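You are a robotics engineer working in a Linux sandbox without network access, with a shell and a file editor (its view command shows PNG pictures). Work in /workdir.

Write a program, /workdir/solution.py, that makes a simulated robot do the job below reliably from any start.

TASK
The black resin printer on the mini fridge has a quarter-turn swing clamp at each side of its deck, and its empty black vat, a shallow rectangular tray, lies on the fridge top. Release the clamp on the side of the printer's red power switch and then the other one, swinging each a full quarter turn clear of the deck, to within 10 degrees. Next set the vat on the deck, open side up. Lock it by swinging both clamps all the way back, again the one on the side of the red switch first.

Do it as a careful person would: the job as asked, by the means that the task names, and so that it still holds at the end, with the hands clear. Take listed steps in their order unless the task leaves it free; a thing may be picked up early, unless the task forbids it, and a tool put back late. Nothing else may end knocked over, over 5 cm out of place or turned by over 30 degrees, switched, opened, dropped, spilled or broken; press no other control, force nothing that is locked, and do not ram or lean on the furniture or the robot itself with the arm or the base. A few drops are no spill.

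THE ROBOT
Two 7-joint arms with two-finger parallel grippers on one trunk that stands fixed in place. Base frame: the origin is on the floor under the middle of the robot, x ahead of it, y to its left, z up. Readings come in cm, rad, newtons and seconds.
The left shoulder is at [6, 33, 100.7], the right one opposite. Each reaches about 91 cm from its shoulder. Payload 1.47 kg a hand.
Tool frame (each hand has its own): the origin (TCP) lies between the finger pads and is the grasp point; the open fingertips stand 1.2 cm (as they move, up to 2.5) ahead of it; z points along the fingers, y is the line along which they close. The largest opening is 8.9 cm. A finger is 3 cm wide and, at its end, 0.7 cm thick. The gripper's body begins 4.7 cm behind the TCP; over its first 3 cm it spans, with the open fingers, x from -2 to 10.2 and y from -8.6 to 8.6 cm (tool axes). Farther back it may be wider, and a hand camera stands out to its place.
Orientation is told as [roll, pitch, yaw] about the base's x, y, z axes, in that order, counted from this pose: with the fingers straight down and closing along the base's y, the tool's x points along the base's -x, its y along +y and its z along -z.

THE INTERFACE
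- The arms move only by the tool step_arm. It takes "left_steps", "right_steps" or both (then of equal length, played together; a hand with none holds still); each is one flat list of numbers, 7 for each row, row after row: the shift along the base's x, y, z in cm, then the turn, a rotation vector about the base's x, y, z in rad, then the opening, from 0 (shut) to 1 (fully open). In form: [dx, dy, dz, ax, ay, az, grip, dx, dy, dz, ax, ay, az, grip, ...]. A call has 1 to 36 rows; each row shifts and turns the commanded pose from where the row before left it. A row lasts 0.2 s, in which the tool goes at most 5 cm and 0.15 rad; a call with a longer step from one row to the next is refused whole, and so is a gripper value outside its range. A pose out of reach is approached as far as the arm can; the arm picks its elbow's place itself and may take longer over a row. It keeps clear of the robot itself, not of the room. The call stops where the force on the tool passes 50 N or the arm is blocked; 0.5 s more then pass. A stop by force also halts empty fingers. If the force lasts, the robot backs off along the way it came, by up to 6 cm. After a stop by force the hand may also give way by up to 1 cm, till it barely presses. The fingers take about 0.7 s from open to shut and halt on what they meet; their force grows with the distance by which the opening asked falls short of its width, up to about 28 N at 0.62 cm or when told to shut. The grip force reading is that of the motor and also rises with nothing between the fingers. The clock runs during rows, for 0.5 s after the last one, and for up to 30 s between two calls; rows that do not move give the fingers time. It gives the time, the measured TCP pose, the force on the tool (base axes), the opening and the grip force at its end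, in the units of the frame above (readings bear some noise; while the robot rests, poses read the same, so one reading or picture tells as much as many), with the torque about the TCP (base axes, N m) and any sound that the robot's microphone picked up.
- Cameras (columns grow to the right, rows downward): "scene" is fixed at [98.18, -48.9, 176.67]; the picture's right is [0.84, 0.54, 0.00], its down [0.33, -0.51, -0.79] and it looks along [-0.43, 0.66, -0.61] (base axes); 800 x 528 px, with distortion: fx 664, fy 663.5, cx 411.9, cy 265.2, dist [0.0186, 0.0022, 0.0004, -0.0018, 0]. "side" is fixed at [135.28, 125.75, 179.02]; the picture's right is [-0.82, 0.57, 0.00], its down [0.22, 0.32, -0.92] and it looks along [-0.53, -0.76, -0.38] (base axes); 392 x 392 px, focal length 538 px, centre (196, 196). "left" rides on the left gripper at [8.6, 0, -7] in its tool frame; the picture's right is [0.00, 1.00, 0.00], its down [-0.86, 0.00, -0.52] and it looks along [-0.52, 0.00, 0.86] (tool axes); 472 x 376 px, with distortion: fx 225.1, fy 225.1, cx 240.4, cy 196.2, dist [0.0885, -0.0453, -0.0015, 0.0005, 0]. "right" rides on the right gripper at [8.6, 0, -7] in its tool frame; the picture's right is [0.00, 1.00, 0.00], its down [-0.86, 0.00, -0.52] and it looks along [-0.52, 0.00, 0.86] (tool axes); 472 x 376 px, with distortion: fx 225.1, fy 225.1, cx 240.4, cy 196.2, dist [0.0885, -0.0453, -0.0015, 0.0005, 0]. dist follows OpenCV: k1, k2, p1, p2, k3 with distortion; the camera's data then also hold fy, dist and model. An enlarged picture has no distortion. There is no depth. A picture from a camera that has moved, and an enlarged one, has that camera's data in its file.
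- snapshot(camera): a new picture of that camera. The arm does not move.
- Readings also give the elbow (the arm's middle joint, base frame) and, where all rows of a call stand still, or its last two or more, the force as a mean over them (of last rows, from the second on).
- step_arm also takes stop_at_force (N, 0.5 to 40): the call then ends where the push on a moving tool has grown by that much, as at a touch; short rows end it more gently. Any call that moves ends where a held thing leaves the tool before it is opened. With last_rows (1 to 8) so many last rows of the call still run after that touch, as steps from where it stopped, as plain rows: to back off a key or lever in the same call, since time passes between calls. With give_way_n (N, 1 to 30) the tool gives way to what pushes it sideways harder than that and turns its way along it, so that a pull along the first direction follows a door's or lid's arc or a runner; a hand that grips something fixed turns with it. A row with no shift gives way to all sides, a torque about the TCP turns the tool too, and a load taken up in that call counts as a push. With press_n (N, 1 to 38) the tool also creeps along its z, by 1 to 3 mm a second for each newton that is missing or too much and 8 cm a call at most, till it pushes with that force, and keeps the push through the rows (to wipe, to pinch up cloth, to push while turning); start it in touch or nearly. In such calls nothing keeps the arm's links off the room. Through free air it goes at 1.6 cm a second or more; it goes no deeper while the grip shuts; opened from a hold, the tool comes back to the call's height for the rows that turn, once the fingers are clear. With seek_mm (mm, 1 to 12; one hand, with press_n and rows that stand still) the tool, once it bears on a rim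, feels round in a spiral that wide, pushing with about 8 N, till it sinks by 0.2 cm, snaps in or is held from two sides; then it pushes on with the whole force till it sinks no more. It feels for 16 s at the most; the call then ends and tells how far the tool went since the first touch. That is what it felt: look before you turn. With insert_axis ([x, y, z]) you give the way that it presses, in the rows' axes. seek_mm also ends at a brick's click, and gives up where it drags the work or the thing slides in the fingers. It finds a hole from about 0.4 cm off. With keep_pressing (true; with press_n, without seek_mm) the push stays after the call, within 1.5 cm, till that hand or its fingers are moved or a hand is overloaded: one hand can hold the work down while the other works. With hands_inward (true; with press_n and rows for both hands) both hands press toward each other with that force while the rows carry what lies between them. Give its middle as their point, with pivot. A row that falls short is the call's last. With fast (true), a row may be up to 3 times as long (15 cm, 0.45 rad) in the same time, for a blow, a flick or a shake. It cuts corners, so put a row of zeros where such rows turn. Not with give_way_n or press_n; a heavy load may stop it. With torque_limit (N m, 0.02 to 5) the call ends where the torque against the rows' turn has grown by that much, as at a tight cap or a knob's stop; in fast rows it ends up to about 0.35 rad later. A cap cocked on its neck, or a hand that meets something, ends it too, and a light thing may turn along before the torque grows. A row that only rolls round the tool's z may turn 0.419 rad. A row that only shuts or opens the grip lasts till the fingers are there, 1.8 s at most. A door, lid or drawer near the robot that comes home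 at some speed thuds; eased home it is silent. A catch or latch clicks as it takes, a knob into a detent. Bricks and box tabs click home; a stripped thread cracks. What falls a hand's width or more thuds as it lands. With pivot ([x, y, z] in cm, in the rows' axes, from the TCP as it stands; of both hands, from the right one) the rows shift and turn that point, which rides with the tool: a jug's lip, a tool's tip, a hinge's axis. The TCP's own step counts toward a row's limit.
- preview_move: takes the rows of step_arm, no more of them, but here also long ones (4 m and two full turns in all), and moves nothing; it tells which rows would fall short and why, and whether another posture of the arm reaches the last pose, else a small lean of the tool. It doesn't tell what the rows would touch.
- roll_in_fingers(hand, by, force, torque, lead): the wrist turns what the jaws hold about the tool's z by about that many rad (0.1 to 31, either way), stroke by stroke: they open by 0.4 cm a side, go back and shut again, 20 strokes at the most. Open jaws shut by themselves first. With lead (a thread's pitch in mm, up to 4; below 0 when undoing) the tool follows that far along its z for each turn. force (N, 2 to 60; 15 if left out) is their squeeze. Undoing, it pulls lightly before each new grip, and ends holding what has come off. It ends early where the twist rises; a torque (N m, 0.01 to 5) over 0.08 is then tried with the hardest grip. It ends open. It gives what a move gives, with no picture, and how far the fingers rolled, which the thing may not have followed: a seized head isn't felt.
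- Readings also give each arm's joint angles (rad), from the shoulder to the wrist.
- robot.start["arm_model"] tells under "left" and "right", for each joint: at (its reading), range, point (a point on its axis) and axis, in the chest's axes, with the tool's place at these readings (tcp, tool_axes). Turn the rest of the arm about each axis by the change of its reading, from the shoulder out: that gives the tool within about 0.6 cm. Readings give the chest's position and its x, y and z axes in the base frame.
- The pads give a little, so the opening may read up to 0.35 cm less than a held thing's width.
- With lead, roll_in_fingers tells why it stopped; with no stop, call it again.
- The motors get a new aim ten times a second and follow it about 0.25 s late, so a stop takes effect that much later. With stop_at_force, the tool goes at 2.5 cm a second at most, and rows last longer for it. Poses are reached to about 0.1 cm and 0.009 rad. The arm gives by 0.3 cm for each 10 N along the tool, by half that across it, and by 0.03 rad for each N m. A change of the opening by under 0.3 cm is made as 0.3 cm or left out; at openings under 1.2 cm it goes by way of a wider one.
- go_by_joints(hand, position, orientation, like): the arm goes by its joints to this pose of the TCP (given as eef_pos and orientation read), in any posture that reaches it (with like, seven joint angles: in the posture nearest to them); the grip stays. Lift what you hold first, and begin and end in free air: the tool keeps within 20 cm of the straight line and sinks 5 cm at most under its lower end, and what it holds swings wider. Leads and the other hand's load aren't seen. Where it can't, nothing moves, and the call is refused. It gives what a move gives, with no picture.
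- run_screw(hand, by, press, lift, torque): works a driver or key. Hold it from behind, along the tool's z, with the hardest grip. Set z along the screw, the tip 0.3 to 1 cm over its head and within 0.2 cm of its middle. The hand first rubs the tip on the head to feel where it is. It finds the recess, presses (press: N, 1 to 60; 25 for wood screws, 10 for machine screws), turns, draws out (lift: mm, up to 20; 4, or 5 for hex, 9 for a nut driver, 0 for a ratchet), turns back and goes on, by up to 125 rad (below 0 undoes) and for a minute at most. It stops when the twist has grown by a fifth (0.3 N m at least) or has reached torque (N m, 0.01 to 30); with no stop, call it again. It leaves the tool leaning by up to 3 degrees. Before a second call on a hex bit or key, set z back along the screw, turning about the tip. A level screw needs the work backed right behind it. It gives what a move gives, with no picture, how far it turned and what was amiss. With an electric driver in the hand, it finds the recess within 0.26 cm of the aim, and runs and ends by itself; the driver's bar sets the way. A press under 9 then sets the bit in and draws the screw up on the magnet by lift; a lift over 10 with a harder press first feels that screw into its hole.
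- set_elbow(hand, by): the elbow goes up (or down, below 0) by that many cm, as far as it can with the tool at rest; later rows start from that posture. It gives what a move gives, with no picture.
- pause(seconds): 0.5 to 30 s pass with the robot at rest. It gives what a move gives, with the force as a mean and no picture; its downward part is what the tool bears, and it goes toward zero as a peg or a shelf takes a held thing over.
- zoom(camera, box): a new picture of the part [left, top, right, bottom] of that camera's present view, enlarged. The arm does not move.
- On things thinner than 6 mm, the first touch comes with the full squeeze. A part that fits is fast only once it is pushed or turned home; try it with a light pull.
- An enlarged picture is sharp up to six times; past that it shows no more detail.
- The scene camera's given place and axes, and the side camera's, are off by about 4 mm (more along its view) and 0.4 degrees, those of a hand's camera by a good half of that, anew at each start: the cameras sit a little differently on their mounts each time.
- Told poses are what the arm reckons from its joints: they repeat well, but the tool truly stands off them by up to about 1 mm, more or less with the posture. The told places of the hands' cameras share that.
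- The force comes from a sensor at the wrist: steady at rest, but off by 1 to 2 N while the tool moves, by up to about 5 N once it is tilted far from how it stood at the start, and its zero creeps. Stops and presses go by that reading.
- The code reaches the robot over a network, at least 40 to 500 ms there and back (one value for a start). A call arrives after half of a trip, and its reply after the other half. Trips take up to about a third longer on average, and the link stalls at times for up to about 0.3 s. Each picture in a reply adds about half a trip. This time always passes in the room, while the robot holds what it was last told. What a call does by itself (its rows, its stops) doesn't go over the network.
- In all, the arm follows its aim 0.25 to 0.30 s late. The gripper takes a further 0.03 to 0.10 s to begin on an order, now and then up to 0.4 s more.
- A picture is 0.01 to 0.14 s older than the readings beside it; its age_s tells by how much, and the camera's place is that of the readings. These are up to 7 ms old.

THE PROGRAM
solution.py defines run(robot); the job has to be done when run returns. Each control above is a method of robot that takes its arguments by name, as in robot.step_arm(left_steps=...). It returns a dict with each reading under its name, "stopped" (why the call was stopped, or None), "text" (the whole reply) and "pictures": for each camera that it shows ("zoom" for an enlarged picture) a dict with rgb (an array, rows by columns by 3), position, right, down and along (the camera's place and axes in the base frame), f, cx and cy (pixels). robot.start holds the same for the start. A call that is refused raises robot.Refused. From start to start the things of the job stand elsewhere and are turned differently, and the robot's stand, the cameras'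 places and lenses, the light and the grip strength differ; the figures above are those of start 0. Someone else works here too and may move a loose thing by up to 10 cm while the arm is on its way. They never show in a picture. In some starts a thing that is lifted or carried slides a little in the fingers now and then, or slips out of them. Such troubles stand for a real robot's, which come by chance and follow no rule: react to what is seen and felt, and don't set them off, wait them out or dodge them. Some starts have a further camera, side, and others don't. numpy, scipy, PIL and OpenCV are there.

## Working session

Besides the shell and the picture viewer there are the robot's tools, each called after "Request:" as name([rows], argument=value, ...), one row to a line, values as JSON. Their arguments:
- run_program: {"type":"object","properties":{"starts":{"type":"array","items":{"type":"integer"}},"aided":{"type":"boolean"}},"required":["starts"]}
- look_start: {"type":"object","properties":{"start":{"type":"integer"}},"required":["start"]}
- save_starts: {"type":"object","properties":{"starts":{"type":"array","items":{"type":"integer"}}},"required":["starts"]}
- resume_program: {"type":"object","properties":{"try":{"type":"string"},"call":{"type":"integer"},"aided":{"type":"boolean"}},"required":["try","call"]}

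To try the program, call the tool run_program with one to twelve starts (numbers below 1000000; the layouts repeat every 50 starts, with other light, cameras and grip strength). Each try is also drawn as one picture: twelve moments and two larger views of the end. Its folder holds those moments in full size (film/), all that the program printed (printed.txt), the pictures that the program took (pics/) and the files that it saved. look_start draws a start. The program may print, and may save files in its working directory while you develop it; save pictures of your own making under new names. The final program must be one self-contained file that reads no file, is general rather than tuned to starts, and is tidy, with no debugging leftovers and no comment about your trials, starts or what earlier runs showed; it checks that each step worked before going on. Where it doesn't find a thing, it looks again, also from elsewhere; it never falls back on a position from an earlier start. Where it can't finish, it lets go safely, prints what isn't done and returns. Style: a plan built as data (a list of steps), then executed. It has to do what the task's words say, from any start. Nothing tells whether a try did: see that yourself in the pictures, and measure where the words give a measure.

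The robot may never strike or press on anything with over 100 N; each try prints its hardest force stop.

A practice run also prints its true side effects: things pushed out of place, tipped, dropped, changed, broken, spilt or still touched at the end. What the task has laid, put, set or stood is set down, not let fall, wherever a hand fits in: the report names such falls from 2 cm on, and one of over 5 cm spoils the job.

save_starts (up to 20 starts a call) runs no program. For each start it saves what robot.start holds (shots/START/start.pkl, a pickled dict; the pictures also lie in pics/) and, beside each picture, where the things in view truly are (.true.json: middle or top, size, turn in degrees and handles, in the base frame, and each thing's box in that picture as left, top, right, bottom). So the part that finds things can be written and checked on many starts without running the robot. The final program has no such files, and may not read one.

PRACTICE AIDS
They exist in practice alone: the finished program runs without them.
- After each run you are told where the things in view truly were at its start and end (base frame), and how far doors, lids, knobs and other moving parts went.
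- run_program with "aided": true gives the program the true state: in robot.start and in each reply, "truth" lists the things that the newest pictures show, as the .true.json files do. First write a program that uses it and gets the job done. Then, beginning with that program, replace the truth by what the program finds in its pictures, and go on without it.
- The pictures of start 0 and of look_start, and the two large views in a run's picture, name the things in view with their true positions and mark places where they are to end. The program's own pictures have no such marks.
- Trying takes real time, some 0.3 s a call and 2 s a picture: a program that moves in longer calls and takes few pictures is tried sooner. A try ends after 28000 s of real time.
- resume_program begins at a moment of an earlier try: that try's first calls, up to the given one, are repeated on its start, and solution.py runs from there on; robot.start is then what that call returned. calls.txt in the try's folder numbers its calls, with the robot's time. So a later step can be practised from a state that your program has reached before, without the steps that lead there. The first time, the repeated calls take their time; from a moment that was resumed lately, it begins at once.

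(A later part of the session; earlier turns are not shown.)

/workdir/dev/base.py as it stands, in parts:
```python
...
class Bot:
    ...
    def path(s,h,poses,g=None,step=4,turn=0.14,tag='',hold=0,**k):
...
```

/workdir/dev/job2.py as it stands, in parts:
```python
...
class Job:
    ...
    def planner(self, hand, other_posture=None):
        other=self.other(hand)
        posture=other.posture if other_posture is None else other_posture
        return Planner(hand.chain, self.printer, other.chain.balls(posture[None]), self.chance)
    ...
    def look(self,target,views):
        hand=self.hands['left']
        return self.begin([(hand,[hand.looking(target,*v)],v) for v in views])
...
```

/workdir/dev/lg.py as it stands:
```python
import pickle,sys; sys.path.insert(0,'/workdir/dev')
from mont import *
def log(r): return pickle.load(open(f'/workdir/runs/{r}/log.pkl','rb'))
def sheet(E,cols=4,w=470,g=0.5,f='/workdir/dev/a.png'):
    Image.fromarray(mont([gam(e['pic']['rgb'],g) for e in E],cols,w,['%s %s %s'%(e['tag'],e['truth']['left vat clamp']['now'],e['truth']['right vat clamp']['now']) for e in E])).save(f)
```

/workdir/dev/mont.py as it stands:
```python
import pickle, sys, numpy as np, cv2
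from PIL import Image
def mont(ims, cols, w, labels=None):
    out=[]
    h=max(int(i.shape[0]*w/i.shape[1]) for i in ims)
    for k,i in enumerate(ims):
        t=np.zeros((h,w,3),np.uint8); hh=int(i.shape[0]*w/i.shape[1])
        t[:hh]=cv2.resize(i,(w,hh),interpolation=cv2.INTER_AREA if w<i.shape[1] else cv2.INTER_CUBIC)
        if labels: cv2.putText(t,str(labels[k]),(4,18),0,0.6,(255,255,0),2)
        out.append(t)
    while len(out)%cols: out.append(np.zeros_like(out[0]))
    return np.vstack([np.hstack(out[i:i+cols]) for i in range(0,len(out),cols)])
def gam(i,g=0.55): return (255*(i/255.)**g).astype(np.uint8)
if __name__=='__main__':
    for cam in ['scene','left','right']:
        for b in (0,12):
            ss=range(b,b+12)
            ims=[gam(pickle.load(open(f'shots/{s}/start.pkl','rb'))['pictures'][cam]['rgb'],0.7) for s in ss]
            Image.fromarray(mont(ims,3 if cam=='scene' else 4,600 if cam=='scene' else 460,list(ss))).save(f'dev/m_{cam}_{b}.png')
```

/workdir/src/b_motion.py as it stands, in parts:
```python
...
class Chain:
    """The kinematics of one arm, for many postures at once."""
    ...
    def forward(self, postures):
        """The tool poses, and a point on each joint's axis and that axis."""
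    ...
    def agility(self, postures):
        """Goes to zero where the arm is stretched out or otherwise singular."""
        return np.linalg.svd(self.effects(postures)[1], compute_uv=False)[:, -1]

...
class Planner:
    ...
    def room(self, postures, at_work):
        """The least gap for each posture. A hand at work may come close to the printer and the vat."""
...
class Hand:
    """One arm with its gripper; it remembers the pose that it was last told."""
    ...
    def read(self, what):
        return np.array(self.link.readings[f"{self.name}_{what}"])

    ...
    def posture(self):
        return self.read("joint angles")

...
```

Request:
run_program(starts=[0,3,5,11], aided=true)

```text
start 0: the program ran to its end; ended at 350 s after 227 calls; force stops 0; side effects: none; picture: runs/019_start0/film.png
truly, at the start (base frame, cm): left vat clamp middle [74.8, 16.3, 110.8], turned to 0.0 degrees (shut 0.0, open 90.0); right vat clamp middle [74.4, -2.5, 110.8], turned to 0.0 degrees (shut 0.0, open 90.0); resin vat middle [56.3, 12.7, 91.5], turned -75.0 degrees; resin printer deck top [74.6, 6.9, 106.6], turned -91.0 degrees; spider figure middle [54.0, -32.7, 116.2], turned -92.0 degrees; wolf figure middle [53.8, -41.2, 116.7], turned -65.0 degrees; robot figure middle [53.4, -58.2, 117.0], turned -86.0 degrees; tower figure middle [64.6, -47.9, 118.4], turned -108.0 degrees; golem figure middle [54.0, -32.7, 94.0], turned -91.0 degrees; spider figure middle [64.9, -36.9, 140.2], turned -81.0 degrees; dragon figure middle [53.8, -41.2, 94.5], turned -92.0 degrees; wolf figure middle [66.1, -25.0, 140.7], turned -121.0 degrees; dragon figure middle [53.6, -49.7, 94.5], turned -91.0 degrees; resin printer power switch middle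 [65.4, 13.1, 94.1], turned to -12.0 degrees (shut -12.0, open 12.0); resin printer plate knob middle [74.8, 6.9, 131.6], turned to 0.0 degrees (shut 0.0, open 120.0); resin printer build plate middle [76.4, 6.8, 127.1], slid to 0.09 (shut 0.0, open 17.6)
truly, at the end (base frame, cm): left vat clamp middle [74.8, 16.3, 110.8], turned to 0.0 degrees (shut 0.0, open 90.0); right vat clamp middle [74.4, -2.5, 110.8], turned to 0.0 degrees (shut 0.0, open 90.0); resin vat middle [74.7, 6.8, 108.1], turned -92.0 degrees; resin printer deck top [74.6, 6.9, 106.6], turned -91.0 degrees; resin printer print key middle [65.2, 2.1, 101.0], slid to -0.0 (shut 0.0, open 0.3); resin printer home key middle [65.2, 2.1, 97.5], slid to -0.0 (shut 0.0, open 0.3); resin printer build plate middle [76.4, 6.8, 126.9], slid to 0.26 (shut 0.0, open 17.6); resin printer tank clean key middle [65.2, 2.1, 94.0], slid to -0.0 (shut 0.0, open 0.3); resin printer power switch middle [65.4, 13.1, 94.1], turned to -12.0 degrees (shut -12.0, open 12.0); resin printer middle [76.8, 6.8, 111.2], turned -91.0 degrees; spider figure middle [54.0, -32.7, 116.2], turned -92.0 degrees; resin printer plate knob middle [74.8, 6.9, 131.4], turned to 0.0 degrees (shut 0.0, open 120.0); wolf figure middle [53.8, -41.2, 116.7], turned -65.0 degrees; robot figure middle [53.4, -58.2, 117.0], turned -86.0 degrees; tower figure middle [64.6, -47.9, 118.4], turned -108.0 degrees; golem figure middle [54.0, -32.7, 94.0], turned -91.0 degrees
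truly, parts that move: left vat clamp turns from 0 (shut) to 90 (open) degrees: 0 at the start, 0 to 90 on the way, 0 at the end; right vat clamp turns from 0 (shut) to 90 (open) degrees: 0 at the start, 0 to 90 on the way, 0 at the end; resin printer power switch turns from -12 (shut) to 12 (open) degrees: -12 at the start, -12 to -12 on the way, -12 at the end; resin printer plate knob turns from 0 (shut) to 120 (open) degrees: 0 at the start, 0 to 0 on the way, 0 at the end; resin printer build plate slides from 0 (shut) to 176 (open) mm: 0.9 at the start, 0.9 to 2.6 on the way, 2.6 at the end; resin printer print key slides from 0 (shut) to 3 (open) mm: -0 at the start, -0 to -0 on the way, -0 at the end; resin printer home key slides from 0 (shut) to 3 (open) mm: -0 at the start, -0 to -0 on the way, -0 at the end; resin printer tank clean key slides from 0 (shut) to 3 (open) mm: -0 at the start, -0 to -0 on the way, -0 at the end
S1 l 5,62: 56/-0.03/3N=56 90/0.16/3N=90
S-1 l -32,7: 25/0.02/3N=25 62/-0.04/3N=62 90/0.25/3N=90
 first -18.4 5.3 -16.6 16 0; first -18.4 5.3 -16.6 16 0;psi 4 first -18.4 5.3 -16.6 16 0; down -0.0 0.0 0.0 16 0; grip -0.0 0.0 0.0 16 0; lift 0.0 0.1 0.0 16 0; front -0.0 0.0 -0.0 -1 12; mid 0.1 0.0 0.0 -1 12; in 0.0 0.1 -0.0 -1 12;[ stopped in row 10 (left hand): the force on the to [-5.96  0.02  3.62] ] touch 0.3 0.1 1.2 -1 12; low 0.1 0.1 -0.0 -1 4; open -0.0 0.1 0.0 -1 0; away 9.4 0.0 -7.2 -1 0;   off 0.17 cost 1.1 0.1
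 seated -0.0 0.1 0.0 -1 0;
S1 l 62,5: 34/-0.07/4N 0/-0.07/1NC=0 | w2.29 0 Fz0 -0/-0.39 -0/-0.33 -0/-0.30 -0/-0.20 -0/-0.17 w2.39 | w2.29 -0 Fz0 -0/-0.27 -0/-0.38 -0/-0.21 -0/-0.32 -0/-0.25 w2.39 | w2.29 0 Fz1 -0/-0.29 -0/-0.32 -0/-0.16 -0/-0.33 -0/-0.24 w2.39=0
S-1 l 7,-32: 58/0.00/2N 23/-0.04/2N 11/-0.13/2N=11 | w2.39 11 Fz0 6/-0.20 0/-0.22C -0/-0.27 w2.45=0

start 3: the program ran to its end; ended at 400 s after 252 calls; force stops 0; side effects: none; picture: runs/019_start3/film.png
truly, at the start (base frame, cm): left vat clamp middle [63.1, 11.9, 110.8], turned to 0.0 degrees (shut 0.0, open 90.0); right vat clamp middle [63.9, -6.9, 110.8], turned to 0.0 degrees (shut 0.0, open 90.0); resin vat middle [46.7, 4.5, 91.5], turned 93.0 degrees; resin printer deck top [63.5, 2.5, 106.6], turned -87.0 degrees; spider figure middle [45.5, -38.4, 116.2], turned -88.0 degrees; tree figure middle [56.4, -35.9, 118.6], turned -71.0 degrees; wolf figure middle [46.2, -55.4, 116.7], turned -101.0 degrees; tower figure middle [56.7, -44.4, 118.4], turned -76.0 degrees; wolf figure middle [57.1, -29.9, 140.7], turned -117.0 degrees; spider figure middle [56.6, -41.9, 140.2], turned -77.0 degrees; golem figure middle [45.5, -38.4, 94.0], turned -87.0 degrees; dragon figure middle [45.8, -46.9, 94.5], turned -88.0 degrees; spider figure middle [56.4, -35.9, 93.8], turned -79.0 degrees; mushroom figure middle [57.5, -61.4, 117.5], turned -89.0 degrees; dragon figure middle [46.2, -55.4, 94.5], turned -88.0 degrees; wolf figure middle [56.8, -44.4, 94.6], turned -86.0 degrees
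truly, at the end (base frame, cm): left vat clamp middle [63.1, 11.9, 110.8], turned to 0.0 degrees (shut 0.0, open 90.0); right vat clamp middle [63.9, -6.9, 110.8], turned to 0.0 degrees (shut 0.0, open 90.0); resin vat middle [63.6, 2.4, 108.1], turned 92.0 degrees; resin printer deck top [63.5, 2.5, 106.6], turned -87.0 degrees; resin printer print key middle [54.4, -2.9, 101.0], slid to -0.0 (shut 0.0, open 0.3); spider figure middle [45.5, -38.4, 116.2], turned -88.0 degrees; resin printer home key middle [54.4, -2.9, 97.5], slid to -0.0 (shut 0.0, open 0.3); resin printer build plate middle [65.2, 2.5, 126.9], slid to 0.29 (shut 0.0, open 17.6); resin printer tank clean key middle [54.4, -2.9, 94.0], slid to -0.0 (shut 0.0, open 0.3); resin printer power switch middle [53.9, 8.0, 94.1], turned to -12.0 degrees (shut -12.0, open 12.0); resin printer middle [65.7, 2.6, 111.2], turned -87.0 degrees; resin printer plate knob middle [63.7, 2.5, 131.4], turned to 0.0 degrees (shut 0.0, open 120.0); tree figure middle [56.4, -35.9, 118.6], turned -71.0 degrees; wolf figure middle [46.2, -55.4, 116.7], turned -101.0 degrees; tower figure middle [56.7, -44.4, 118.4], turned -76.0 degrees; wolf figure middle [57.1, -29.9, 140.7], turned -117.0 degrees
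truly, parts that move: left vat clamp turns from 0 (shut) to 90 (open) degrees: 0 at the start, 0 to 90 on the way, 0 at the end; right vat clamp turns from 0 (shut) to 90 (open) degrees: 0 at the start, 0 to 90 on the way, 0 at the end; resin printer plate knob turns from 0 (shut) to 120 (open) degrees: 0 at the start, 0 to 0 on the way, 0 at the end; resin printer build plate slides from 0 (shut) to 176 (open) mm: 0.9 at the start, 0.9 to 2.9 on the way, 2.9 at the end; resin printer print key slides from 0 (shut) to 3 (open) mm: -0 at the start, -0 to -0 on the way, -0 at the end; resin printer power switch turns from -12 (shut) to 12 (open) degrees: -12 at the start, -12 to -12 on the way, -12 at the end; resin printer home key slides from 0 (shut) to 3 (open) mm: -0 at the start, -0 to -0 on the way, -0 at the end; resin printer tank clean key slides from 0 (shut) to 3 (open) mm: -0 at the start, -0 to -0 on the way, -0 at the end
S1 l 5,62: 56/-0.08/1N=56 90/0.07/1N=90
S-1 l -32,7: 39/0.04/2N=39 77/0.01/4N=77 90/0.18/3N=90
 first -16.7 2.7 -16.6 1 0; first -16.7 2.7 -16.6 1 0;psi 4 first -16.7 2.7 -16.6 1 0; down -0.0 0.0 0.0 1 0; grip -0.0 0.0 0.0 1 0; lift 0.0 0.1 0.0 1 0; front -0.0 0.1 0.0 0 12; mid -0.0 -0.0 0.0 0 12; in -0.0 0.0 -0.0 0 12;[ stopped in row 11 (left hand): the force on the to [-6.01 -0.01  3.57] ] touch 0.3 0.0 1.3 0 12; low -0.0 0.0 -0.0 0 4; open 0.0 -0.0 0.0 0 0; away 9.4 0.1 -7.3 0 0;   off 0.36 cost 0.1 0.0
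 seated 0.0 -0.0 0.0 0 0;
S1 l 62,5: 36/-0.01/0N 0/-0.20/2NC=0 | w2.27 0 Fz0 -0/-0.32 -0/-0.40 -0/-0.30 -0/-0.53 -0/-0.48 w2.41 | w2.31 -0 Fz0 -0/-0.46 -0/-0.38 -0/-0.51 -0/-0.60 -0/-0.58 w2.41 | w2.31 0 Fz0 -0/-0.44 -0/-0.43 -0/-0.46 -0/-0.50 -0/-0.50 w2.41=0
S-1 l 7,-32: 58/-0.06/2N 23/-0.10/1N 0/-0.19/4NC=0 | w2.41 0 Fz0 -0/-0.14 -0/-0.31 -0/-0.30 -0/-0.25 -0/-0.37 w2.41 | w2.41 0 Fz0 0/-0.01 -0/-0.32 -0/-0.27 0/-0.10 -0/-0.16 w2.41 | w2.41 0 Fz-0 -0/-0.00 -0/-0.34 -0/-0.23 -0/-0.20 -0/-0.31 w2.41=0

start 5: the program crashed; ended at 254 s after 160 calls; force stops 0; side effects: none; picture: runs/019_start5/film.png
truly, at the start (base frame, cm): left vat clamp middle [69.8, 10.5, 110.8], turned to 0.0 degrees (shut 0.0, open 90.0); right vat clamp middle [69.0, -8.3, 110.8], turned to 0.0 degrees (shut 0.0, open 90.0); resin vat middle [49.3, 0.2, 91.5], turned 82.0 degrees; resin printer deck top [69.4, 1.1, 106.6], turned -92.0 degrees; wolf figure middle [60.2, -30.6, 140.7], turned -122.0 degrees; spider figure middle [47.9, -38.0, 116.2], turned -93.0 degrees; spider figure middle [58.7, -42.5, 140.2], turned -82.0 degrees; wolf figure middle [47.5, -46.5, 116.7], turned -67.0 degrees; resin printer plate knob middle [69.6, 1.1, 131.6], turned to 0.0 degrees (shut 0.0, open 120.0)
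truly, at the end (base frame, cm): left vat clamp middle [69.6, 10.7, 110.8], turned to 89.8 degrees (shut 0.0, open 90.0); right vat clamp middle [68.8, -8.5, 110.8], turned to 90.0 degrees (shut 0.0, open 90.0); resin vat middle [69.3, 1.2, 108.1], turned 87.0 degrees; resin printer deck top [69.4, 1.1, 106.6], turned -92.0 degrees; resin printer build plate middle [71.1, 1.0, 127.0], slid to 0.15 (shut 0.0, open 17.6); resin printer plate knob middle [69.6, 1.1, 131.5], turned to 0.0 degrees (shut 0.0, open 120.0); resin printer middle [71.6, 1.0, 111.2], turned -92.0 degrees; resin printer print key middle [59.9, -3.5, 101.0], slid to -0.0 (shut 0.0, open 0.3); resin printer power switch middle [60.3, 7.5, 94.1], turned to -12.0 degrees (shut -12.0, open 12.0); resin printer home key middle [59.9, -3.5, 97.5], slid to -0.0 (shut 0.0, open 0.3); resin printer tank clean key middle [59.9, -3.5, 94.0], slid to -0.0 (shut 0.0, open 0.3); resin printer cord middle [83.8, 14.9, 91.8]; resin printer plug middle [82.7, 18.5, 91.5], turned 166.0 degrees; wolf figure middle [60.2, -30.6, 140.7], turned -122.0 degrees; spider figure middle [47.9, -38.0, 116.2], turned -93.0 degrees; spider figure middle [58.7, -42.5, 140.2], turned -82.0 degrees
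truly, parts that move: left vat clamp turns from 0 (shut) to 90 (open) degrees: 0 at the start, 0 to 89.9 on the way, 89.8 at the end; right vat clamp turns from 0 (shut) to 90 (open) degrees: 0 at the start, 0 to 90 on the way, 90 at the end; resin printer plate knob turns from 0 (shut) to 120 (open) degrees: 0 at the start, 0 to 0 on the way, 0 at the end; resin printer build plate slides from 0 (shut) to 176 (open) mm: 0.9 at the start, 0.9 to 1.5 on the way, 1.5 at the end; resin printer print key slides from 0 (shut) to 3 (open) mm: -0 at the start, -0 to -0 on the way, -0 at the end; resin printer power switch turns from -12 (shut) to 12 (open) degrees: -12 at the start, -12 to -12 on the way, -12 at the end; resin printer home key slides from 0 (shut) to 3 (open) mm: -0 at the start, -0 to -0 on the way, -0 at the end; resin printer tank clean key slides from 0 (shut) to 3 (open) mm: -0 at the start, -0 to -0 on the way, -0 at the end
S1 l 5,62: 56/0.00/3N=56 90/-0.00/2N=90
S-1 l -32,7: 38/0.03/2N=38 76/-0.04/0N=76 90/-0.01/1N=90
 first -20.0 -1.7 -16.6 -6 0; first -20.0 -1.7 -16.6 -6 0;psi 4 first -20.0 -1.7 -16.6 -6 0; down 0.0 0.0 -0.0 -6 0; grip 0.0 0.0 -0.0 -6 0; lift -0.1 0.0 -0.1 -6 0; front -0.0 0.1 -0.0 -1 12; mid -0.1 -0.1 -0.6 -1 12; in -0.0 0.0 -0.6 -1 12;[ stopped in row 6 (left hand): the force on the too [-6.04  0.04  4.48] ] touch 0.1 -0.1 -0.2 -1 12; low -0.1 0.0 -0.5 -1 4; open -0.1 0.1 0.0 -1 0; away 9.3 0.1 -7.2 -1 0;Traceback (most recent call last):
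  File "<frozen runpy>", line 203, in _run_module_as_main
  File "<frozen runpy>", line 88, in _run_code
  File "solution.py", line 561, in run
    job.swing(LEFT,RELEASED); job.swing(RIGHT,RELEASED); job.set_vat(); job.swing(LEFT,LOCKED); job.swing(RIGHT,LOCKED)
                                                         ~~~~~~~~~~~^^
  File "solution.py", line 555, in set_vat
    hand,v=self.look((0,0,1),views); self.pic(hand,'seated',[100,84,380,308])
           ~~~~~~~~~^^^^^^^^^^^^^^^
  File "solution.py", line 485, in look
    return self.begin([(hand,[hand.looking(target,*v)],v) for v in views])
           ~~~~~~~~~~^^^^^^^^^^^^^^^^^^^^^^^^^^^^^^^^^^^^^^^^^^^^^^^^^^^^^
  File "solution.py", line 478, in begin
    self.park(self.other(hand)); self.travel(hand,posture)
                                 ~~~~~~~~~~~^^^^^^^^^^^^^^
  File "solution.py", line 471, in travel
    if not hand.travel(posture,planner): raise Unfinished('no way')
                                         ^^^^^^^^^^^^^^^^^^^^^^^^^^
<run_path>.Unfinished: no way

start 11: the program ran to its end; ended at 382 s after 263 calls; force stops 0; side effects: none; picture: runs/019_start11/film.png
truly, at the start (base frame, cm): left vat clamp middle [60.1, 13.1, 110.8], turned to 0.0 degrees (shut 0.0, open 90.0); right vat clamp middle [72.5, -1.0, 110.8], turned to 0.0 degrees (shut 0.0, open 90.0); resin vat middle [55.2, -8.1, 91.5], turned -55.0 degrees; resin printer deck top [66.3, 6.0, 106.6], turned -48.0 degrees; resin printer build plate middle [67.6, 7.2, 127.1], slid to 0.09 (shut 0.0, open 17.6); resin printer plate knob middle [66.4, 6.2, 131.6], turned to 0.0 degrees (shut 0.0, open 120.0); resin printer plug middle [63.8, 27.9, 91.5], turned -149.0 degrees
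truly, at the end (base frame, cm): left vat clamp middle [60.1, 13.1, 110.8], turned to 0.0 degrees (shut 0.0, open 90.0); right vat clamp middle [72.5, -1.0, 110.8], turned to 0.0 degrees (shut 0.0, open 90.0); resin vat middle [53.1, -6.1, 91.5], turned -49.0 degrees; resin printer deck top [66.3, 6.0, 106.6], turned -48.0 degrees; resin printer print key middle [62.6, -3.9, 101.0], slid to -0.0 (shut 0.0, open 0.3); resin printer home key middle [62.6, -3.9, 97.5], slid to -0.0 (shut 0.0, open 0.3); resin printer build plate middle [67.6, 7.2, 126.9], slid to 0.29 (shut 0.0, open 17.6); resin printer tank clean key middle [62.6, -3.9, 94.0], slid to -0.0 (shut 0.0, open 0.3); resin printer power switch middle [55.3, 4.3, 94.1], turned to -12.0 degrees (shut -12.0, open 12.0); resin printer middle [67.9, 7.5, 111.2], turned -48.0 degrees; resin printer plate knob middle [66.4, 6.2, 131.4], turned to 0.0 degrees (shut 0.0, open 120.0); resin printer cord middle [67.0, 26.0, 91.8]; resin printer plug middle [63.8, 27.9, 91.5], turned -150.0 degrees; wolf figure middle [81.7, -23.1, 140.7], turned -78.0 degrees
truly, parts that move: left vat clamp turns from 0 (shut) to 90 (open) degrees: 0 at the start, 0 to 89.9 on the way, 0 at the end; right vat clamp turns from 0 (shut) to 90 (open) degrees: 0 at the start, 0 to 90 on the way, 0 at the end; resin printer build plate slides from 0 (shut) to 176 (open) mm: 0.9 at the start, 0.9 to 2.9 on the way, 2.9 at the end; resin printer plate knob turns from 0 (shut) to 120 (open) degrees: 0 at the start, 0 to 0 on the way, 0 at the end; resin printer power switch turns from -12 (shut) to 12 (open) degrees: -12 at the start, -12 to -12 on the way, -12 at the end; resin printer print key slides from 0 (shut) to 3 (open) mm: -0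 at the start, -0 to -0 on the way, -0 at the end; resin printer home key slides from 0 (shut) to 3 (open) mm: -0 at the start, -0 to -0 on the way, -0 at the end; resin printer tank clean key slides from 0 (shut) to 3 (open) mm: -0 at the start, -0 to -0 on the way, -0 at the end
S1 l 5,62: 56/-0.03/4N=56 90/0.04/3N=90
S-1 r -32,7: 38/-0.01/3N=38 76/-0.00/2N=76 90/0.06/1N=90
 first -17.7 -3.1 -16.6 -7 0; first -17.7 -3.1 -16.6 -7 0;psi 8 first -17.7 -3.1 -16.6 -7 0; down 0.0 -0.0 0.0 -7 0; grip 0.0 -0.0 0.0 -7 0; lift 0.0 0.0 -0.1 -7 0;[ stopped in row 5 (left hand): the held thing left  [-23.41   0.03  -2.96] ] front -0.5 -0.2 -10.3 -1 0; mid -13.8 -0.2 -16.6 -1 0; in -21.1 -0.2 -15.0 -1 0;[ stopped in row 14 (left hand): the force on the to [-5.89  0.02  3.17] ] touch -20.8 -0.2 -13.3 -1 0; low -19.9 -0.2 -14.8 -1 0; open -17.9 -0.2 -16.6 -1 0; away -11.4 -0.2 -19.9 -1 0; seated -17.9 -0.2 -16.6 -1 0;
S1 l 62,5: 31/0.00/3N 0/-0.09/2NC=0 | w2.32 -0 Fz0 -0/-0.40 -0/-0.41 -0/-0.28 -0/-0.37 -0/-0.29 w2.40 | w2.32 0 Fz-0 -0/-0.33 -0/-0.18 -0/-0.25 -0/-0.33 -0/-0.22 w2.40 | w2.32 0 Fz0 -0/-0.42 -0/-0.36 -0/-0.26 -0/-0.33 -0/-0.27 w2.40=0
   off 0.26 cost 5.5 4.1
S-1 r 7,-32: 53/0.03/0N 16/0.02/3N 0/-0.16/3NC=0 | w2.40 0 Fz0 -0/-0.18 -0/-0.46 -0/-0.36 -0/-0.34 -0/-0.27 w2.40 | w2.40 0 Fz-0 0/-0.03 -0/-0.45 -0/-0.30 -0/-0.16 -0/-0.28 w2.40 | w2.40 0 Fz0 0/-0.00 -0/-0.18 -0/-0.37 0/-0.12 -0/-0.43 w2.40=0
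```

```bash
cd /workdir && tail -14 runs/019_start5/calls.txt | cut -c1-330; python3 dev/fake.py 5 | cut -c1-100,500-
```

```text
147 233.5 s go_by_joints
148 235.3 s go_by_joints
149 236.7 s go_by_joints
150 238.1 s go_by_joints
151 239.2 s go_by_joints
152 241.1 s go_by_joints
153 242.5 s go_by_joints
154 243.8 s go_by_joints
155 245.8 s go_by_joints
156 248.4 s go_by_joints
157 249.8 s go_by_joints
158 251.1 s go_by_joints
159 252.4 s go_by_joints
160 253.7 s go_by_joints
5 ['S1 l 5,62: 0/0.00/0N=0 0/0.00/0N=0', 'S-1 l -32,7: 0/0.00/0N=0 0/0.00/0N=0 0/0.00/0N=0', 'S1 l 60 w0.00=0'] 220 93 [0.15, 0.3, 0.27, 0.23, 0.29, 0.14] 0.32 13s
```

```bash
cd /workdir && awk '{print $1,$2,$4}' runs/019_start5/calls.txt | sed -n 118,161p | tr '\n' ';'; cat > dev/xr.py <<'E'
RESUME=5
def run(robot):
    job=Job(robot); hand=job.hands['left']
    print('q',hand.posture.round(2),job.planner(hand).room(hand.posture[None],False))
    old=Hand.hop
    def hop(s,q):
        ok=old(s,q); print(ok,q.round(2).tolist(),(s.posture-q).round(2).tolist(),s.link.readings['stopped'],'ag %.2f'%s.chain.agility(q[None])[0]); return ok
    Hand.hop=hop
    try: job.look((0,0,1),[(30,52,-75),(30,50,-60)])
    except Unfinished as e: print(e)
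E
cat src/a_head.py src/b_motion.py src/c_view.py dev/job2.py dev/xr.py > solution.py
```

```text
118 194.2 go_by_joints;119 195.7 go_by_joints;120 197.0 go_by_joints;121 197.2 snapshot;122 199.3 step_arm;123 199.5 snapshot;124 201.5 step_arm;125 203.2 step_arm;126 203.4 snapshot;127 203.7 zoom;128 205.6 step_arm;129 205.8 snapshot;130 208.8 step_arm;131 209.0 snapshot;132 209.3 zoom;133 212.0 step_arm;134 212.2 snapshot;135 216.4 step_arm;136 216.6 snapshot;137 216.9 snapshot;138 218.9 step_arm;139 220.8 step_arm;140 221.0 snapshot;141 223.5 step_arm;142 224.8 step_arm;143 226.4 step_arm;144 226.6 snapshot;145 230.0 step_arm;146 231.7 step_arm;147 233.5 go_by_joints;148 235.3 go_by_joints;149 236.7 go_by_joints;150 238.1 go_by_joints;151 239.2 go_by_joints;152 241.1 go_by_joints;153 242.5 go_by_joints;154 243.8 go_by_joints;155 245.8 go_by_joints;156 248.4 go_by_joints;157 249.8 go_by_joints;158 251.1 go_by_joints;159 252.4 go_by_joints;160 253.7 go_by_joints;
```

Request:
resume_program(try="019_start5", call=146, aided=true)

```text
start 5: the program ran to its end; ended at 260 s after 17 calls; force stops 0; side effects: none; picture: runs/020_start5/film.png
truly, at the start (base frame, cm): left vat clamp middle [69.8, 10.5, 110.8], turned to 0.0 degrees (shut 0.0, open 90.0); right vat clamp middle [69.0, -8.3, 110.8], turned to 0.0 degrees (shut 0.0, open 90.0); resin vat middle [49.3, 0.2, 91.5], turned 82.0 degrees; resin printer deck top [69.4, 1.1, 106.6], turned -92.0 degrees; wolf figure middle [60.2, -30.6, 140.7], turned -122.0 degrees; spider figure middle [47.9, -38.0, 116.2], turned -93.0 degrees; spider figure middle [58.7, -42.5, 140.2], turned -82.0 degrees; wolf figure middle [47.5, -46.5, 116.7], turned -67.0 degrees; resin printer plate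 knob middle [69.6, 1.1, 131.6], turned to 0.0 degrees (shut 0.0, open 120.0)
truly, at the end (base frame, cm): left vat clamp middle [69.6, 10.7, 110.8], turned to 89.8 degrees (shut 0.0, open 90.0); right vat clamp middle [68.8, -8.5, 110.8], turned to 90.0 degrees (shut 0.0, open 90.0); resin vat middle [69.3, 1.2, 108.1], turned 87.0 degrees; resin printer deck top [69.4, 1.1, 106.6], turned -92.0 degrees; resin printer build plate middle [71.1, 1.0, 127.0], slid to 0.15 (shut 0.0, open 17.6); resin printer plate knob middle [69.6, 1.1, 131.5], turned to 0.0 degrees (shut 0.0, open 120.0); resin printer middle [71.6, 1.0, 111.2], turned -92.0 degrees; resin printer print key middle [59.9, -3.5, 101.0], slid to -0.0 (shut 0.0, open 0.3); resin printer power switch middle [60.3, 7.5, 94.1], turned to -12.0 degrees (shut -12.0, open 12.0); resin printer home key middle [59.9, -3.5, 97.5], slid to -0.0 (shut 0.0, open 0.3); resin printer tank clean key middle [59.9, -3.5, 94.0], slid to -0.0 (shut 0.0, open 0.3); resin printer cord middle [83.8, 14.9, 91.8]; resin printer plug middle [82.7, 18.5, 91.5], turned 166.0 degrees; wolf figure middle [60.2, -30.6, 140.7], turned -122.0 degrees; spider figure middle [47.9, -38.0, 116.2], turned -93.0 degrees; spider figure middle [58.7, -42.5, 140.2], turned -82.0 degrees
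truly, parts that move: left vat clamp turns from 0 (shut) to 90 (open) degrees: 0 at the start, 0 to 89.9 on the way, 89.8 at the end; right vat clamp turns from 0 (shut) to 90 (open) degrees: 0 at the start, 0 to 90 on the way, 90 at the end; resin printer plate knob turns from 0 (shut) to 120 (open) degrees: 0 at the start, 0 to 0 on the way, 0 at the end; resin printer build plate slides from 0 (shut) to 176 (open) mm: 0.9 at the start, 0.9 to 1.5 on the way, 1.5 at the end; resin printer print key slides from 0 (shut) to 3 (open) mm: -0 at the start, -0 to -0 on the way, -0 at the end; resin printer power switch turns from -12 (shut) to 12 (open) degrees: -12 at the start, -12 to -12 on the way, -12 at the end; resin printer home key slides from 0 (shut) to 3 (open) mm: -0 at the start, -0 to -0 on the way, -0 at the end; resin printer tank clean key slides from 0 (shut) to 3 (open) mm: -0 at the start, -0 to -0 on the way, -0 at the end
q [-0.87  1.2   1.97  1.85 -0.82  1.03 -0.63] [4.43997159]
True [-0.89, 1.29, 2.31, 1.74, -0.67, 0.89, -0.62] [-0.05, -0.06, -0.04, 0.01, 0.11, -0.04, -0.07] None ag 0.37
False [-1.07, 1.57, 2.23, 1.24, -0.38, 1.17, -0.73] [-0.17, -0.36, -0.44, 0.01, 0.67, -0.02, -0.34] None ag 0.25
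True [-1.07, 1.31, 1.91, 1.37, -0.2, 1.1, -0.88] [-0.06, -0.26, -0.24, 0.0, 0.42, -0.0, -0.23] None ag 0.28
False [-0.89, 1.4, 2.02, 1.5, -0.68, 1.05, -0.7] [-0.14, -0.5, -0.39, 0.03, 0.82, -0.13, -0.46] None ag 0.32
True [-1.31, 0.97, 1.74, 1.61, -0.12, 1.04, -0.86] [-0.02, -0.12, -0.07, 0.0, 0.17, -0.01, -0.11] None ag 0.32
True [-1.1, 1.19, 1.88, 1.56, -0.4, 1.04, -0.78] [-0.08, -0.3, -0.2, 0.01, 0.45, -0.05, -0.27] None ag 0.32
False [-0.89, 1.4, 2.02, 1.5, -0.68, 1.05, -0.7] [-0.15, -0.49, -0.38, 0.03, 0.8, -0.13, -0.45] None ag 0.32
True [-1.1, 1.12, 1.69, 1.53, -0.28, 1.03, -0.88] [-0.0, -0.02, -0.02, -0.0, 0.03, -0.0, -0.02] None ag 0.31
True [-1.15, 1.32, 1.73, 1.54, -0.68, 1.14, -0.62] [-0.01, -0.04, -0.03, 0.01, 0.05, -0.03, -0.03] None ag 0.33
False [-0.89, 1.4, 2.02, 1.5, -0.68, 1.05, -0.7] [-0.15, -0.49, -0.38, 0.03, 0.81, -0.14, -0.46] None ag 0.32
True [-1.27, 1.01, 1.53, 1.25, 0.12, 1.01, -1.05] [0.0, -0.02, -0.03, -0.0, 0.05, 0.01, -0.02] None ag 0.24
True [-1.08, 1.21, 1.77, 1.37, -0.28, 1.03, -0.87] [-0.03, -0.27, -0.25, 0.01, 0.44, -0.02, -0.24] None ag 0.28
False [-0.89, 1.4, 2.02, 1.5, -0.68, 1.05, -0.7] [-0.15, -0.53, -0.4, 0.03, 0.85, -0.13, -0.47] None ag 0.32
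True [-0.97, 1.04, 1.75, 1.09, -0.12, 1.12, -1.18] [0.0, -0.01, -0.01, -0.0, 0.02, 0.01, -0.01] None ag 0.20
True [-0.93, 1.22, 1.89, 1.29, -0.4, 1.08, -0.94] [-0.05, -0.19, -0.19, 0.01, 0.32, -0.04, -0.17] None ag 0.27
False [-0.89, 1.4, 2.02, 1.5, -0.68, 1.05, -0.7] [-0.15, -0.49, -0.38, 0.03, 0.8, -0.13, -0.45] None ag 0.32
no way
```

```bash
cd /workdir && cat > dev/hop2.py <<'E'
import pickle,re,ast
exec(open('/workdir/src/a_head.py').read()+open('/workdir/src/b_motion.py').read())
st=pickle.load(open('/workdir/shots/5/start.pkl','rb')); ch=Chain(st,'left')
np.set_printoptions(suppress=True,linewidth=200)
for l in open('/workdir/runs/020_start5/printed.txt'):
    m=re.findall(r'\[.*?\]',l)
    if len(m)==2 and l[0] in 'TF':
        q=np.array(ast.literal_eval(m[0])); d=np.array(ast.literal_eval(m[1]))
        T,P,A=ch.forward(np.array([q,q+d]))
        print(np.abs(d).max(),'elbow',P[0,3].round(0),P[1,3].round(0),'wrist',P[0,5].round(0),'sh',P[0,1].round(0),(q+d).round(2))
print(st['arm_model']['left']['range'])
E
python3 dev/hop2.py; sed -n 1,40p dev/hopan.py
```

```text
0.11 elbow [ 26.  52. 112.] [ 25.  52. 114.] wrist [ 43.  32. 135.] sh [  6.  33. 101.] [-0.94  1.23  2.27  1.75 -0.56  0.85 -0.69]
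0.67 elbow [ 24.  57. 104.] [ 20.  57. 112.] wrist [ 53.  62. 122.] sh [  6.  33. 101.] [-1.24  1.21  1.79  1.25  0.29  1.15 -1.07]
0.42 elbow [ 24.  55. 110.] [ 21.  54. 116.] wrist [ 56.  50. 124.] sh [  6.  33. 101.] [-1.13  1.05  1.67  1.37  0.22  1.1  -1.11]
0.82 elbow [ 28.  52. 108.] [ 22.  50. 119.] wrist [ 56.  39. 124.] sh [  6.  33. 101.] [-1.03  0.9   1.63  1.53  0.14  0.92 -1.16]
0.17 elbow [ 17.  55. 118.] [ 16.  53. 120.] wrist [ 51.  48. 126.] sh [  6.  33. 101.] [-1.33  0.85  1.67  1.61  0.05  1.03 -0.97]
0.45 elbow [ 23.  54. 113.] [ 19.  52. 120.] wrist [ 53.  43. 126.] sh [  6.  33. 101.] [-1.18  0.89  1.68  1.57  0.05  0.99 -1.05]
0.8 elbow [ 28.  52. 108.] [ 22.  50. 119.] wrist [ 56.  39. 124.] sh [  6.  33. 101.] [-1.04  0.91  1.64  1.53  0.12  0.92 -1.15]
0.03 elbow [ 22.  54. 114.] [ 22.  54. 114.] wrist [ 55.  44. 122.] sh [  6.  33. 101.] [-1.1   1.1   1.67  1.53 -0.25  1.03 -0.9 ]
0.05 elbow [ 22.  57. 109.] [ 22.  56. 110.] wrist [ 56.  49. 116.] sh [  6.  33. 101.] [-1.16  1.28  1.7   1.55 -0.63  1.11 -0.65]
0.81 elbow [ 28.  52. 108.] [ 22.  50. 119.] wrist [ 56.  39. 124.] sh [  6.  33. 101.] [-1.04  0.91  1.64  1.53  0.13  0.91 -1.16]
0.05 elbow [ 18.  55. 116.] [ 18.  55. 116.] wrist [ 52.  62. 125.] sh [  6.  33. 101.] [-1.27  0.99  1.5   1.25  0.17  1.02 -1.07]
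0.44 elbow [ 23.  54. 112.] [ 21.  52. 118.] wrist [ 56.  50. 123.] sh [  6.  33. 101.] [-1.11  0.94  1.52  1.38  0.16  1.01 -1.11]
0.85 elbow [ 28.  52. 108.] [ 22.  50. 120.] wrist [ 56.  39. 124.] sh [  6.  33. 101.] [-1.04  0.87  1.62  1.53  0.17  0.92 -1.17]
0.02 elbow [ 24.  51. 116.] [ 24.  50. 117.] wrist [ 56.  50. 132.] sh [  6.  33. 101.] [-0.97  1.03  1.74  1.09 -0.1   1.13 -1.19]
0.32 elbow [ 26.  52. 112.] [ 24.  51. 116.] wrist [ 57.  44. 127.] sh [  6.  33. 101.] [-0.98  1.03  1.7   1.3  -0.08  1.04 -1.11]
0.8 elbow [ 28.  52. 108.] [ 22.  50. 119.] wrist [ 56.  39. 124.] sh [  6.  33. 101.] [-1.04  0.91  1.64  1.53  0.12  0.92 -1.15]
[[-3.05433, 3.05433], [-2.02458, 2.05949], [-3.05433, 3.05433], [-0.05236, 3.15905], [-3.05433, 3.05433], [-1.65806, 3.10669], [-3.05433, 3.05433]]
import re,pickle,sys
exec(''.join(open('/workdir/src/'+f).read() for f in('a_head.py','b_motion.py','c_view.py')))
np.set_printoptions(suppress=True,precision=2,linewidth=200)
st=pickle.load(open('shots/28/start.pkl','rb')); ch=Chain(st,'left'); q=ch.zero
for l in open('runs/011_start28/printed.txt'):
    m=re.match(r'hop (\[.*?\]) off (\[.*?\]) (\S+)',l)
    if not m: q=None; continue
    like=np.array(eval(m[1])); got=like+eval(m[2])
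    if q is not None:
        T=ch.forward(like[None])[0][0]; a=q[None]
        for _ in range(30): a,_=ch.approach(a,T,1e-3)
        print('cur-like max %.2f norm %.2f'%(np.abs(a[0]-like).max(),np.linalg.norm(a[0]-like)),' got-cur %.2f got-like %.2f'%(np.abs(got-a[0]).max(),np.abs(got-like).max()),m[3])
    q=got
```

```bash
cd /workdir && python3 - <<'E'
import sys; sys.path.insert(0,'dev')
from lg import *
E=[]
for r in ('019_start0','019_start3','019_start5','019_start11'):
    L=log(r); v=[e for e in L if e['tag']=='vat']; z=[e for e in L if e['tag']=='vatz']; a=[e for e in L if e['tag']=='above']
    E+=[v[0],z[1],a[0],a[1]]
sheet(E,4,470)
E=[]
for r in ('019_start0','019_start3','019_start5'):
    L=log(r); h=[e for e in L if e['tag']=='held']; s=[e for e in L if e['tag']=='seated']
    E+=[h[2],h[3],h[4],s[0]]
sheet(E,4,470,f='dev/b.png')
E
```

```text
Traceback (most recent call last):
  File "<stdin>", line 11, in <module>
IndexError: list index out of range
```

View /workdir/dev/a.png

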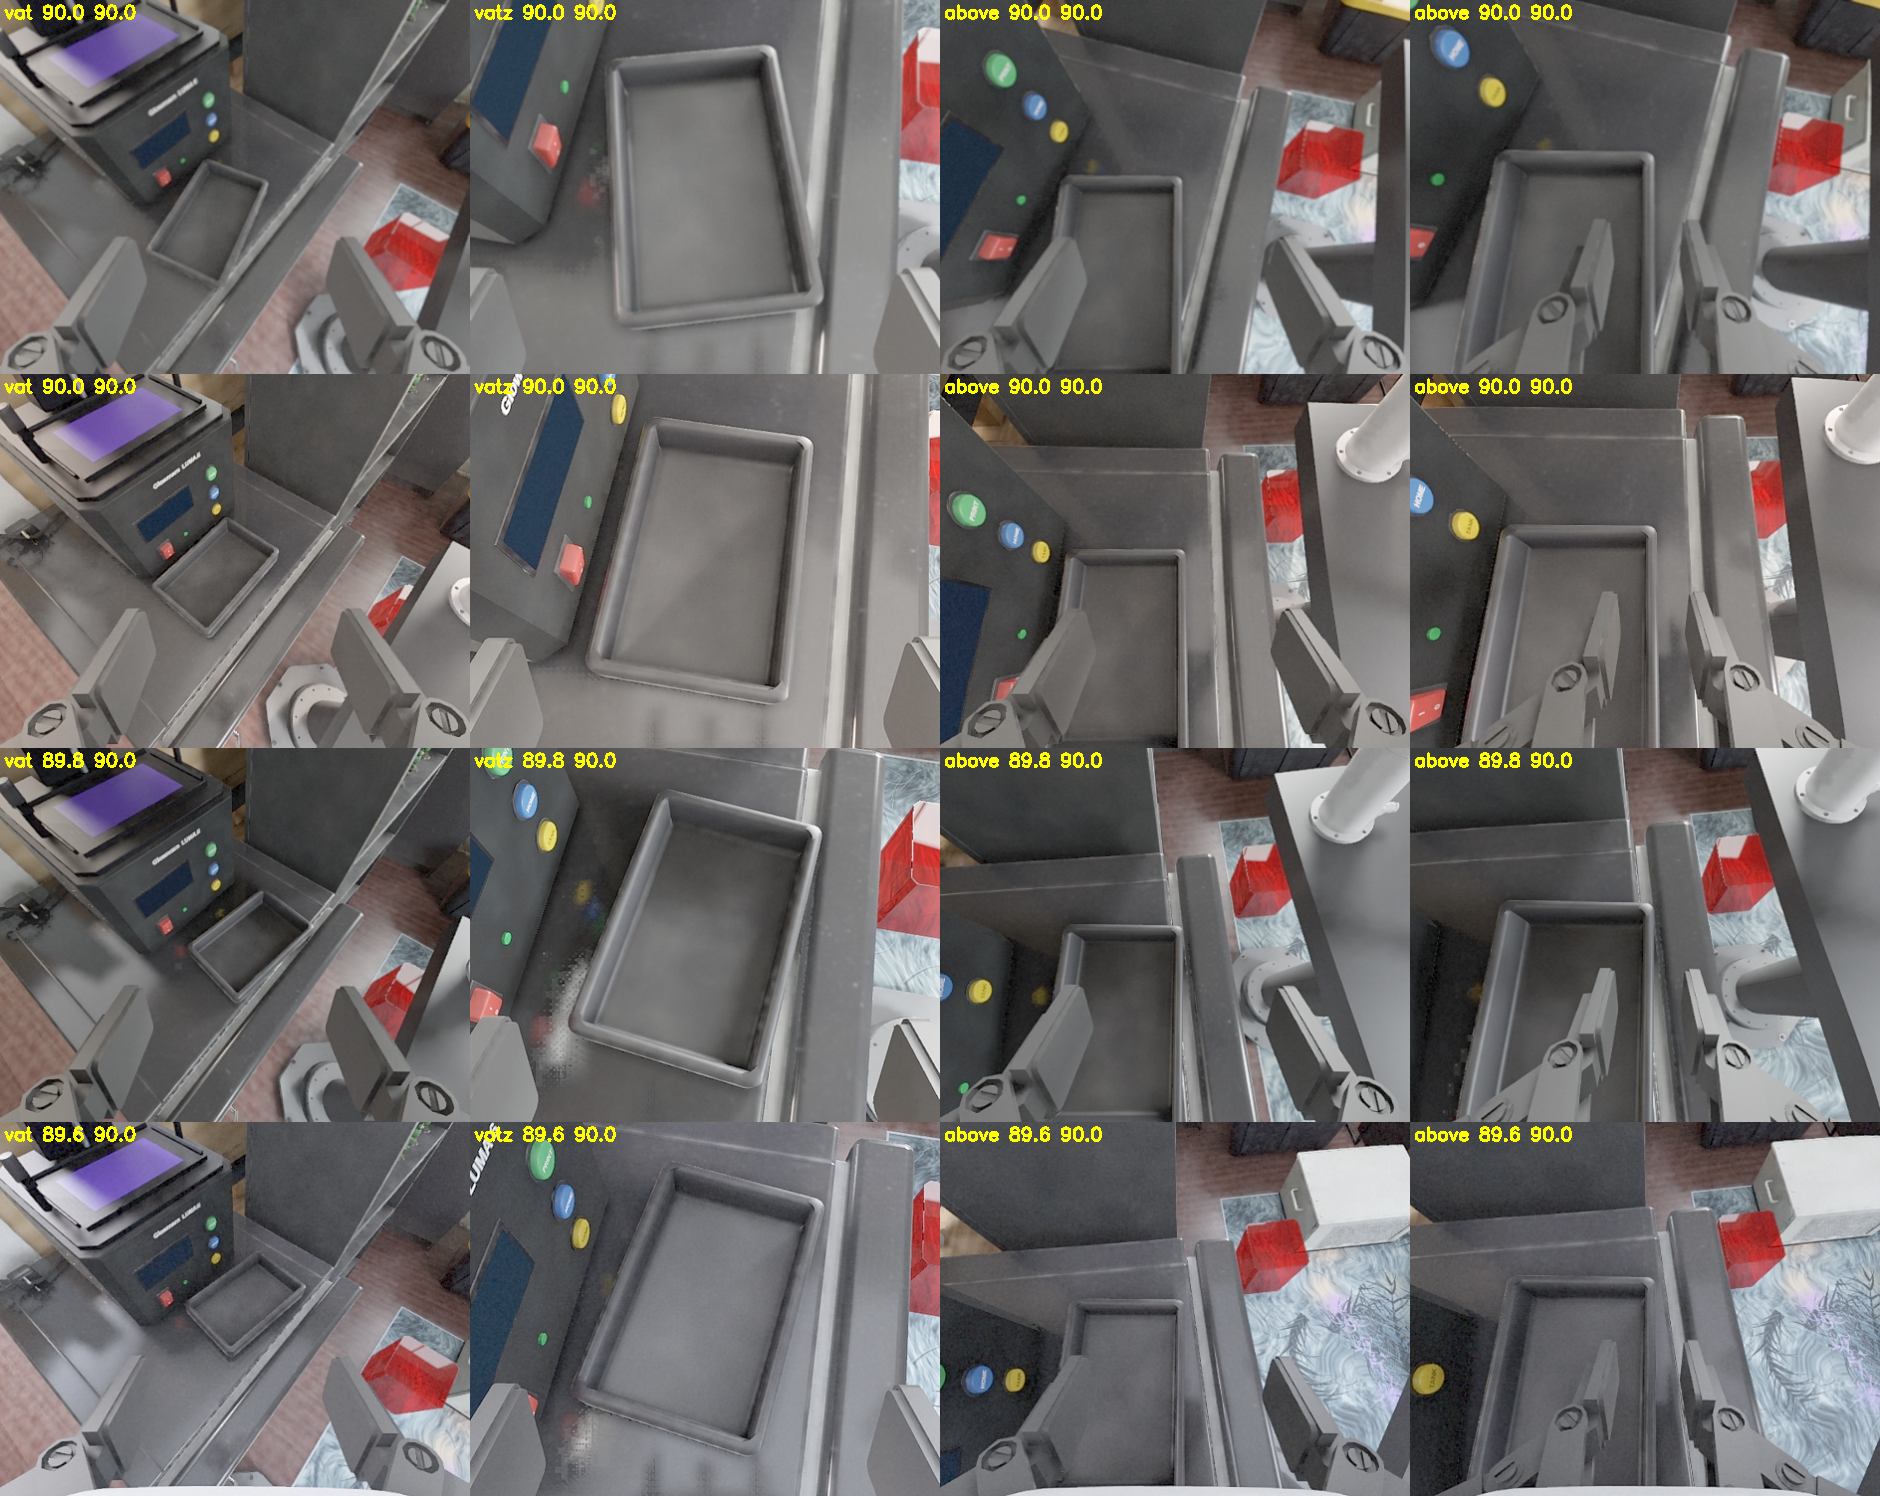

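View /workdir/dev/b.png

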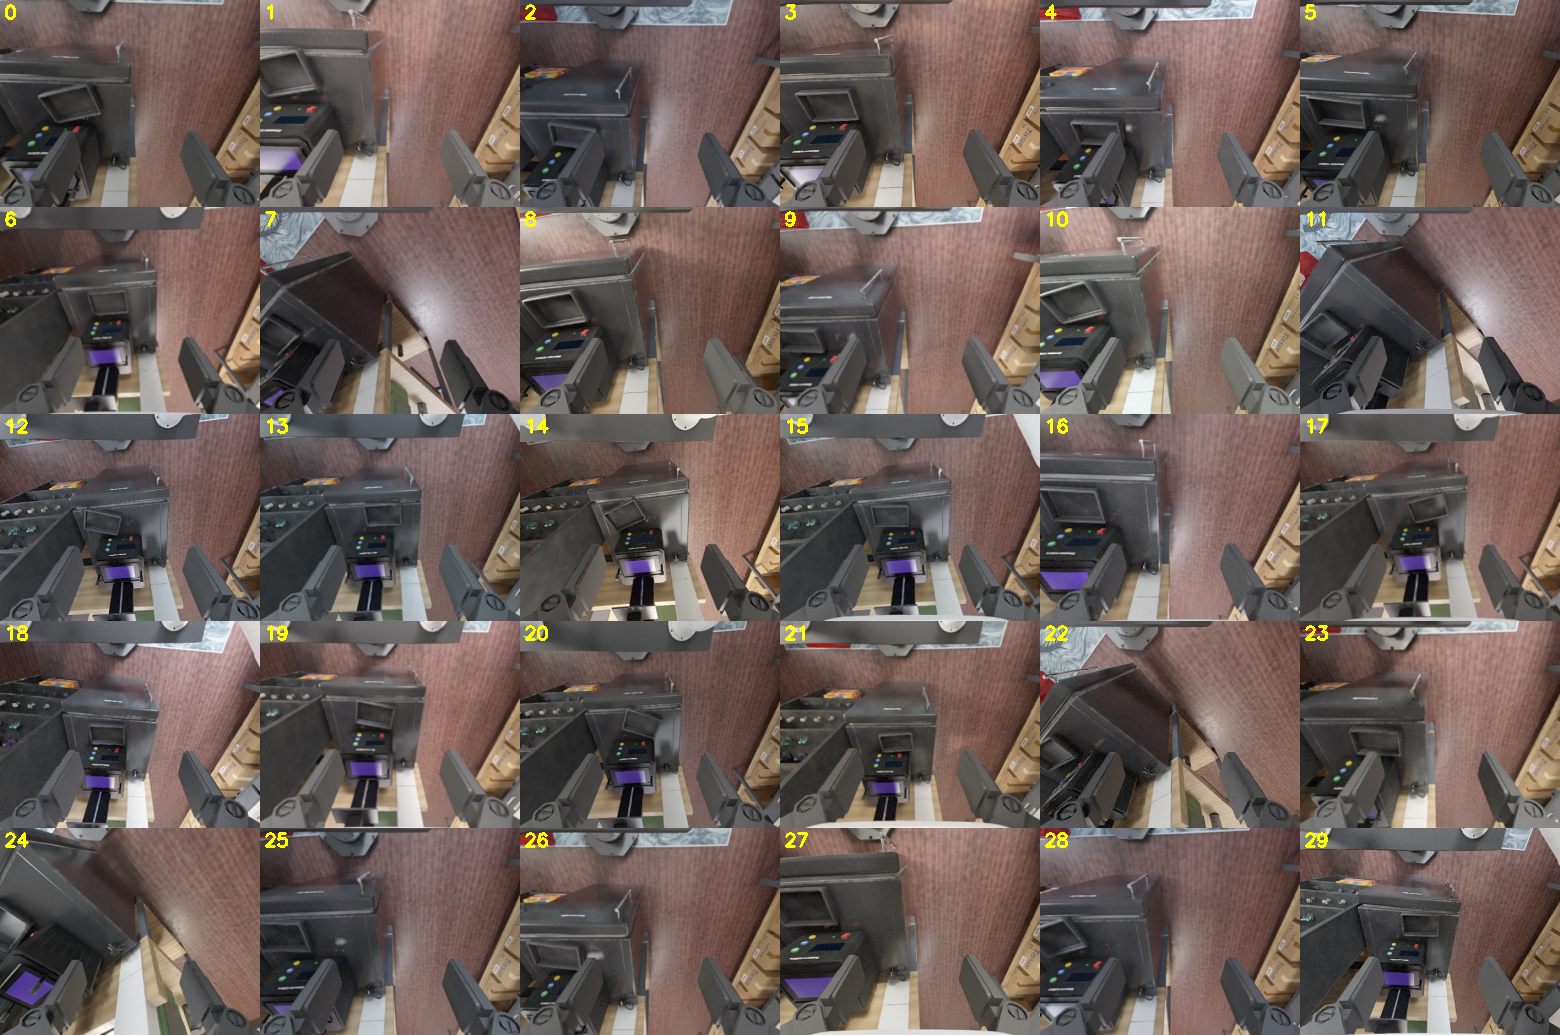

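```bash
cd /workdir && python3 - <<'E'
import sys; sys.path.insert(0,'dev')
from lg import *
E=[]
for r in ('019_start0','019_start3','019_start5'):
    L=log(r); h=[e for e in L if e['tag']=='held']; s=[e for e in L if e['tag']=='seated']+[e for e in L if e['tag']=='set']
    E+=[h[2],h[3],h[4],s[0]]
sheet(E,4,470,f='dev/b.png')
E
```

```text
(no output)
```

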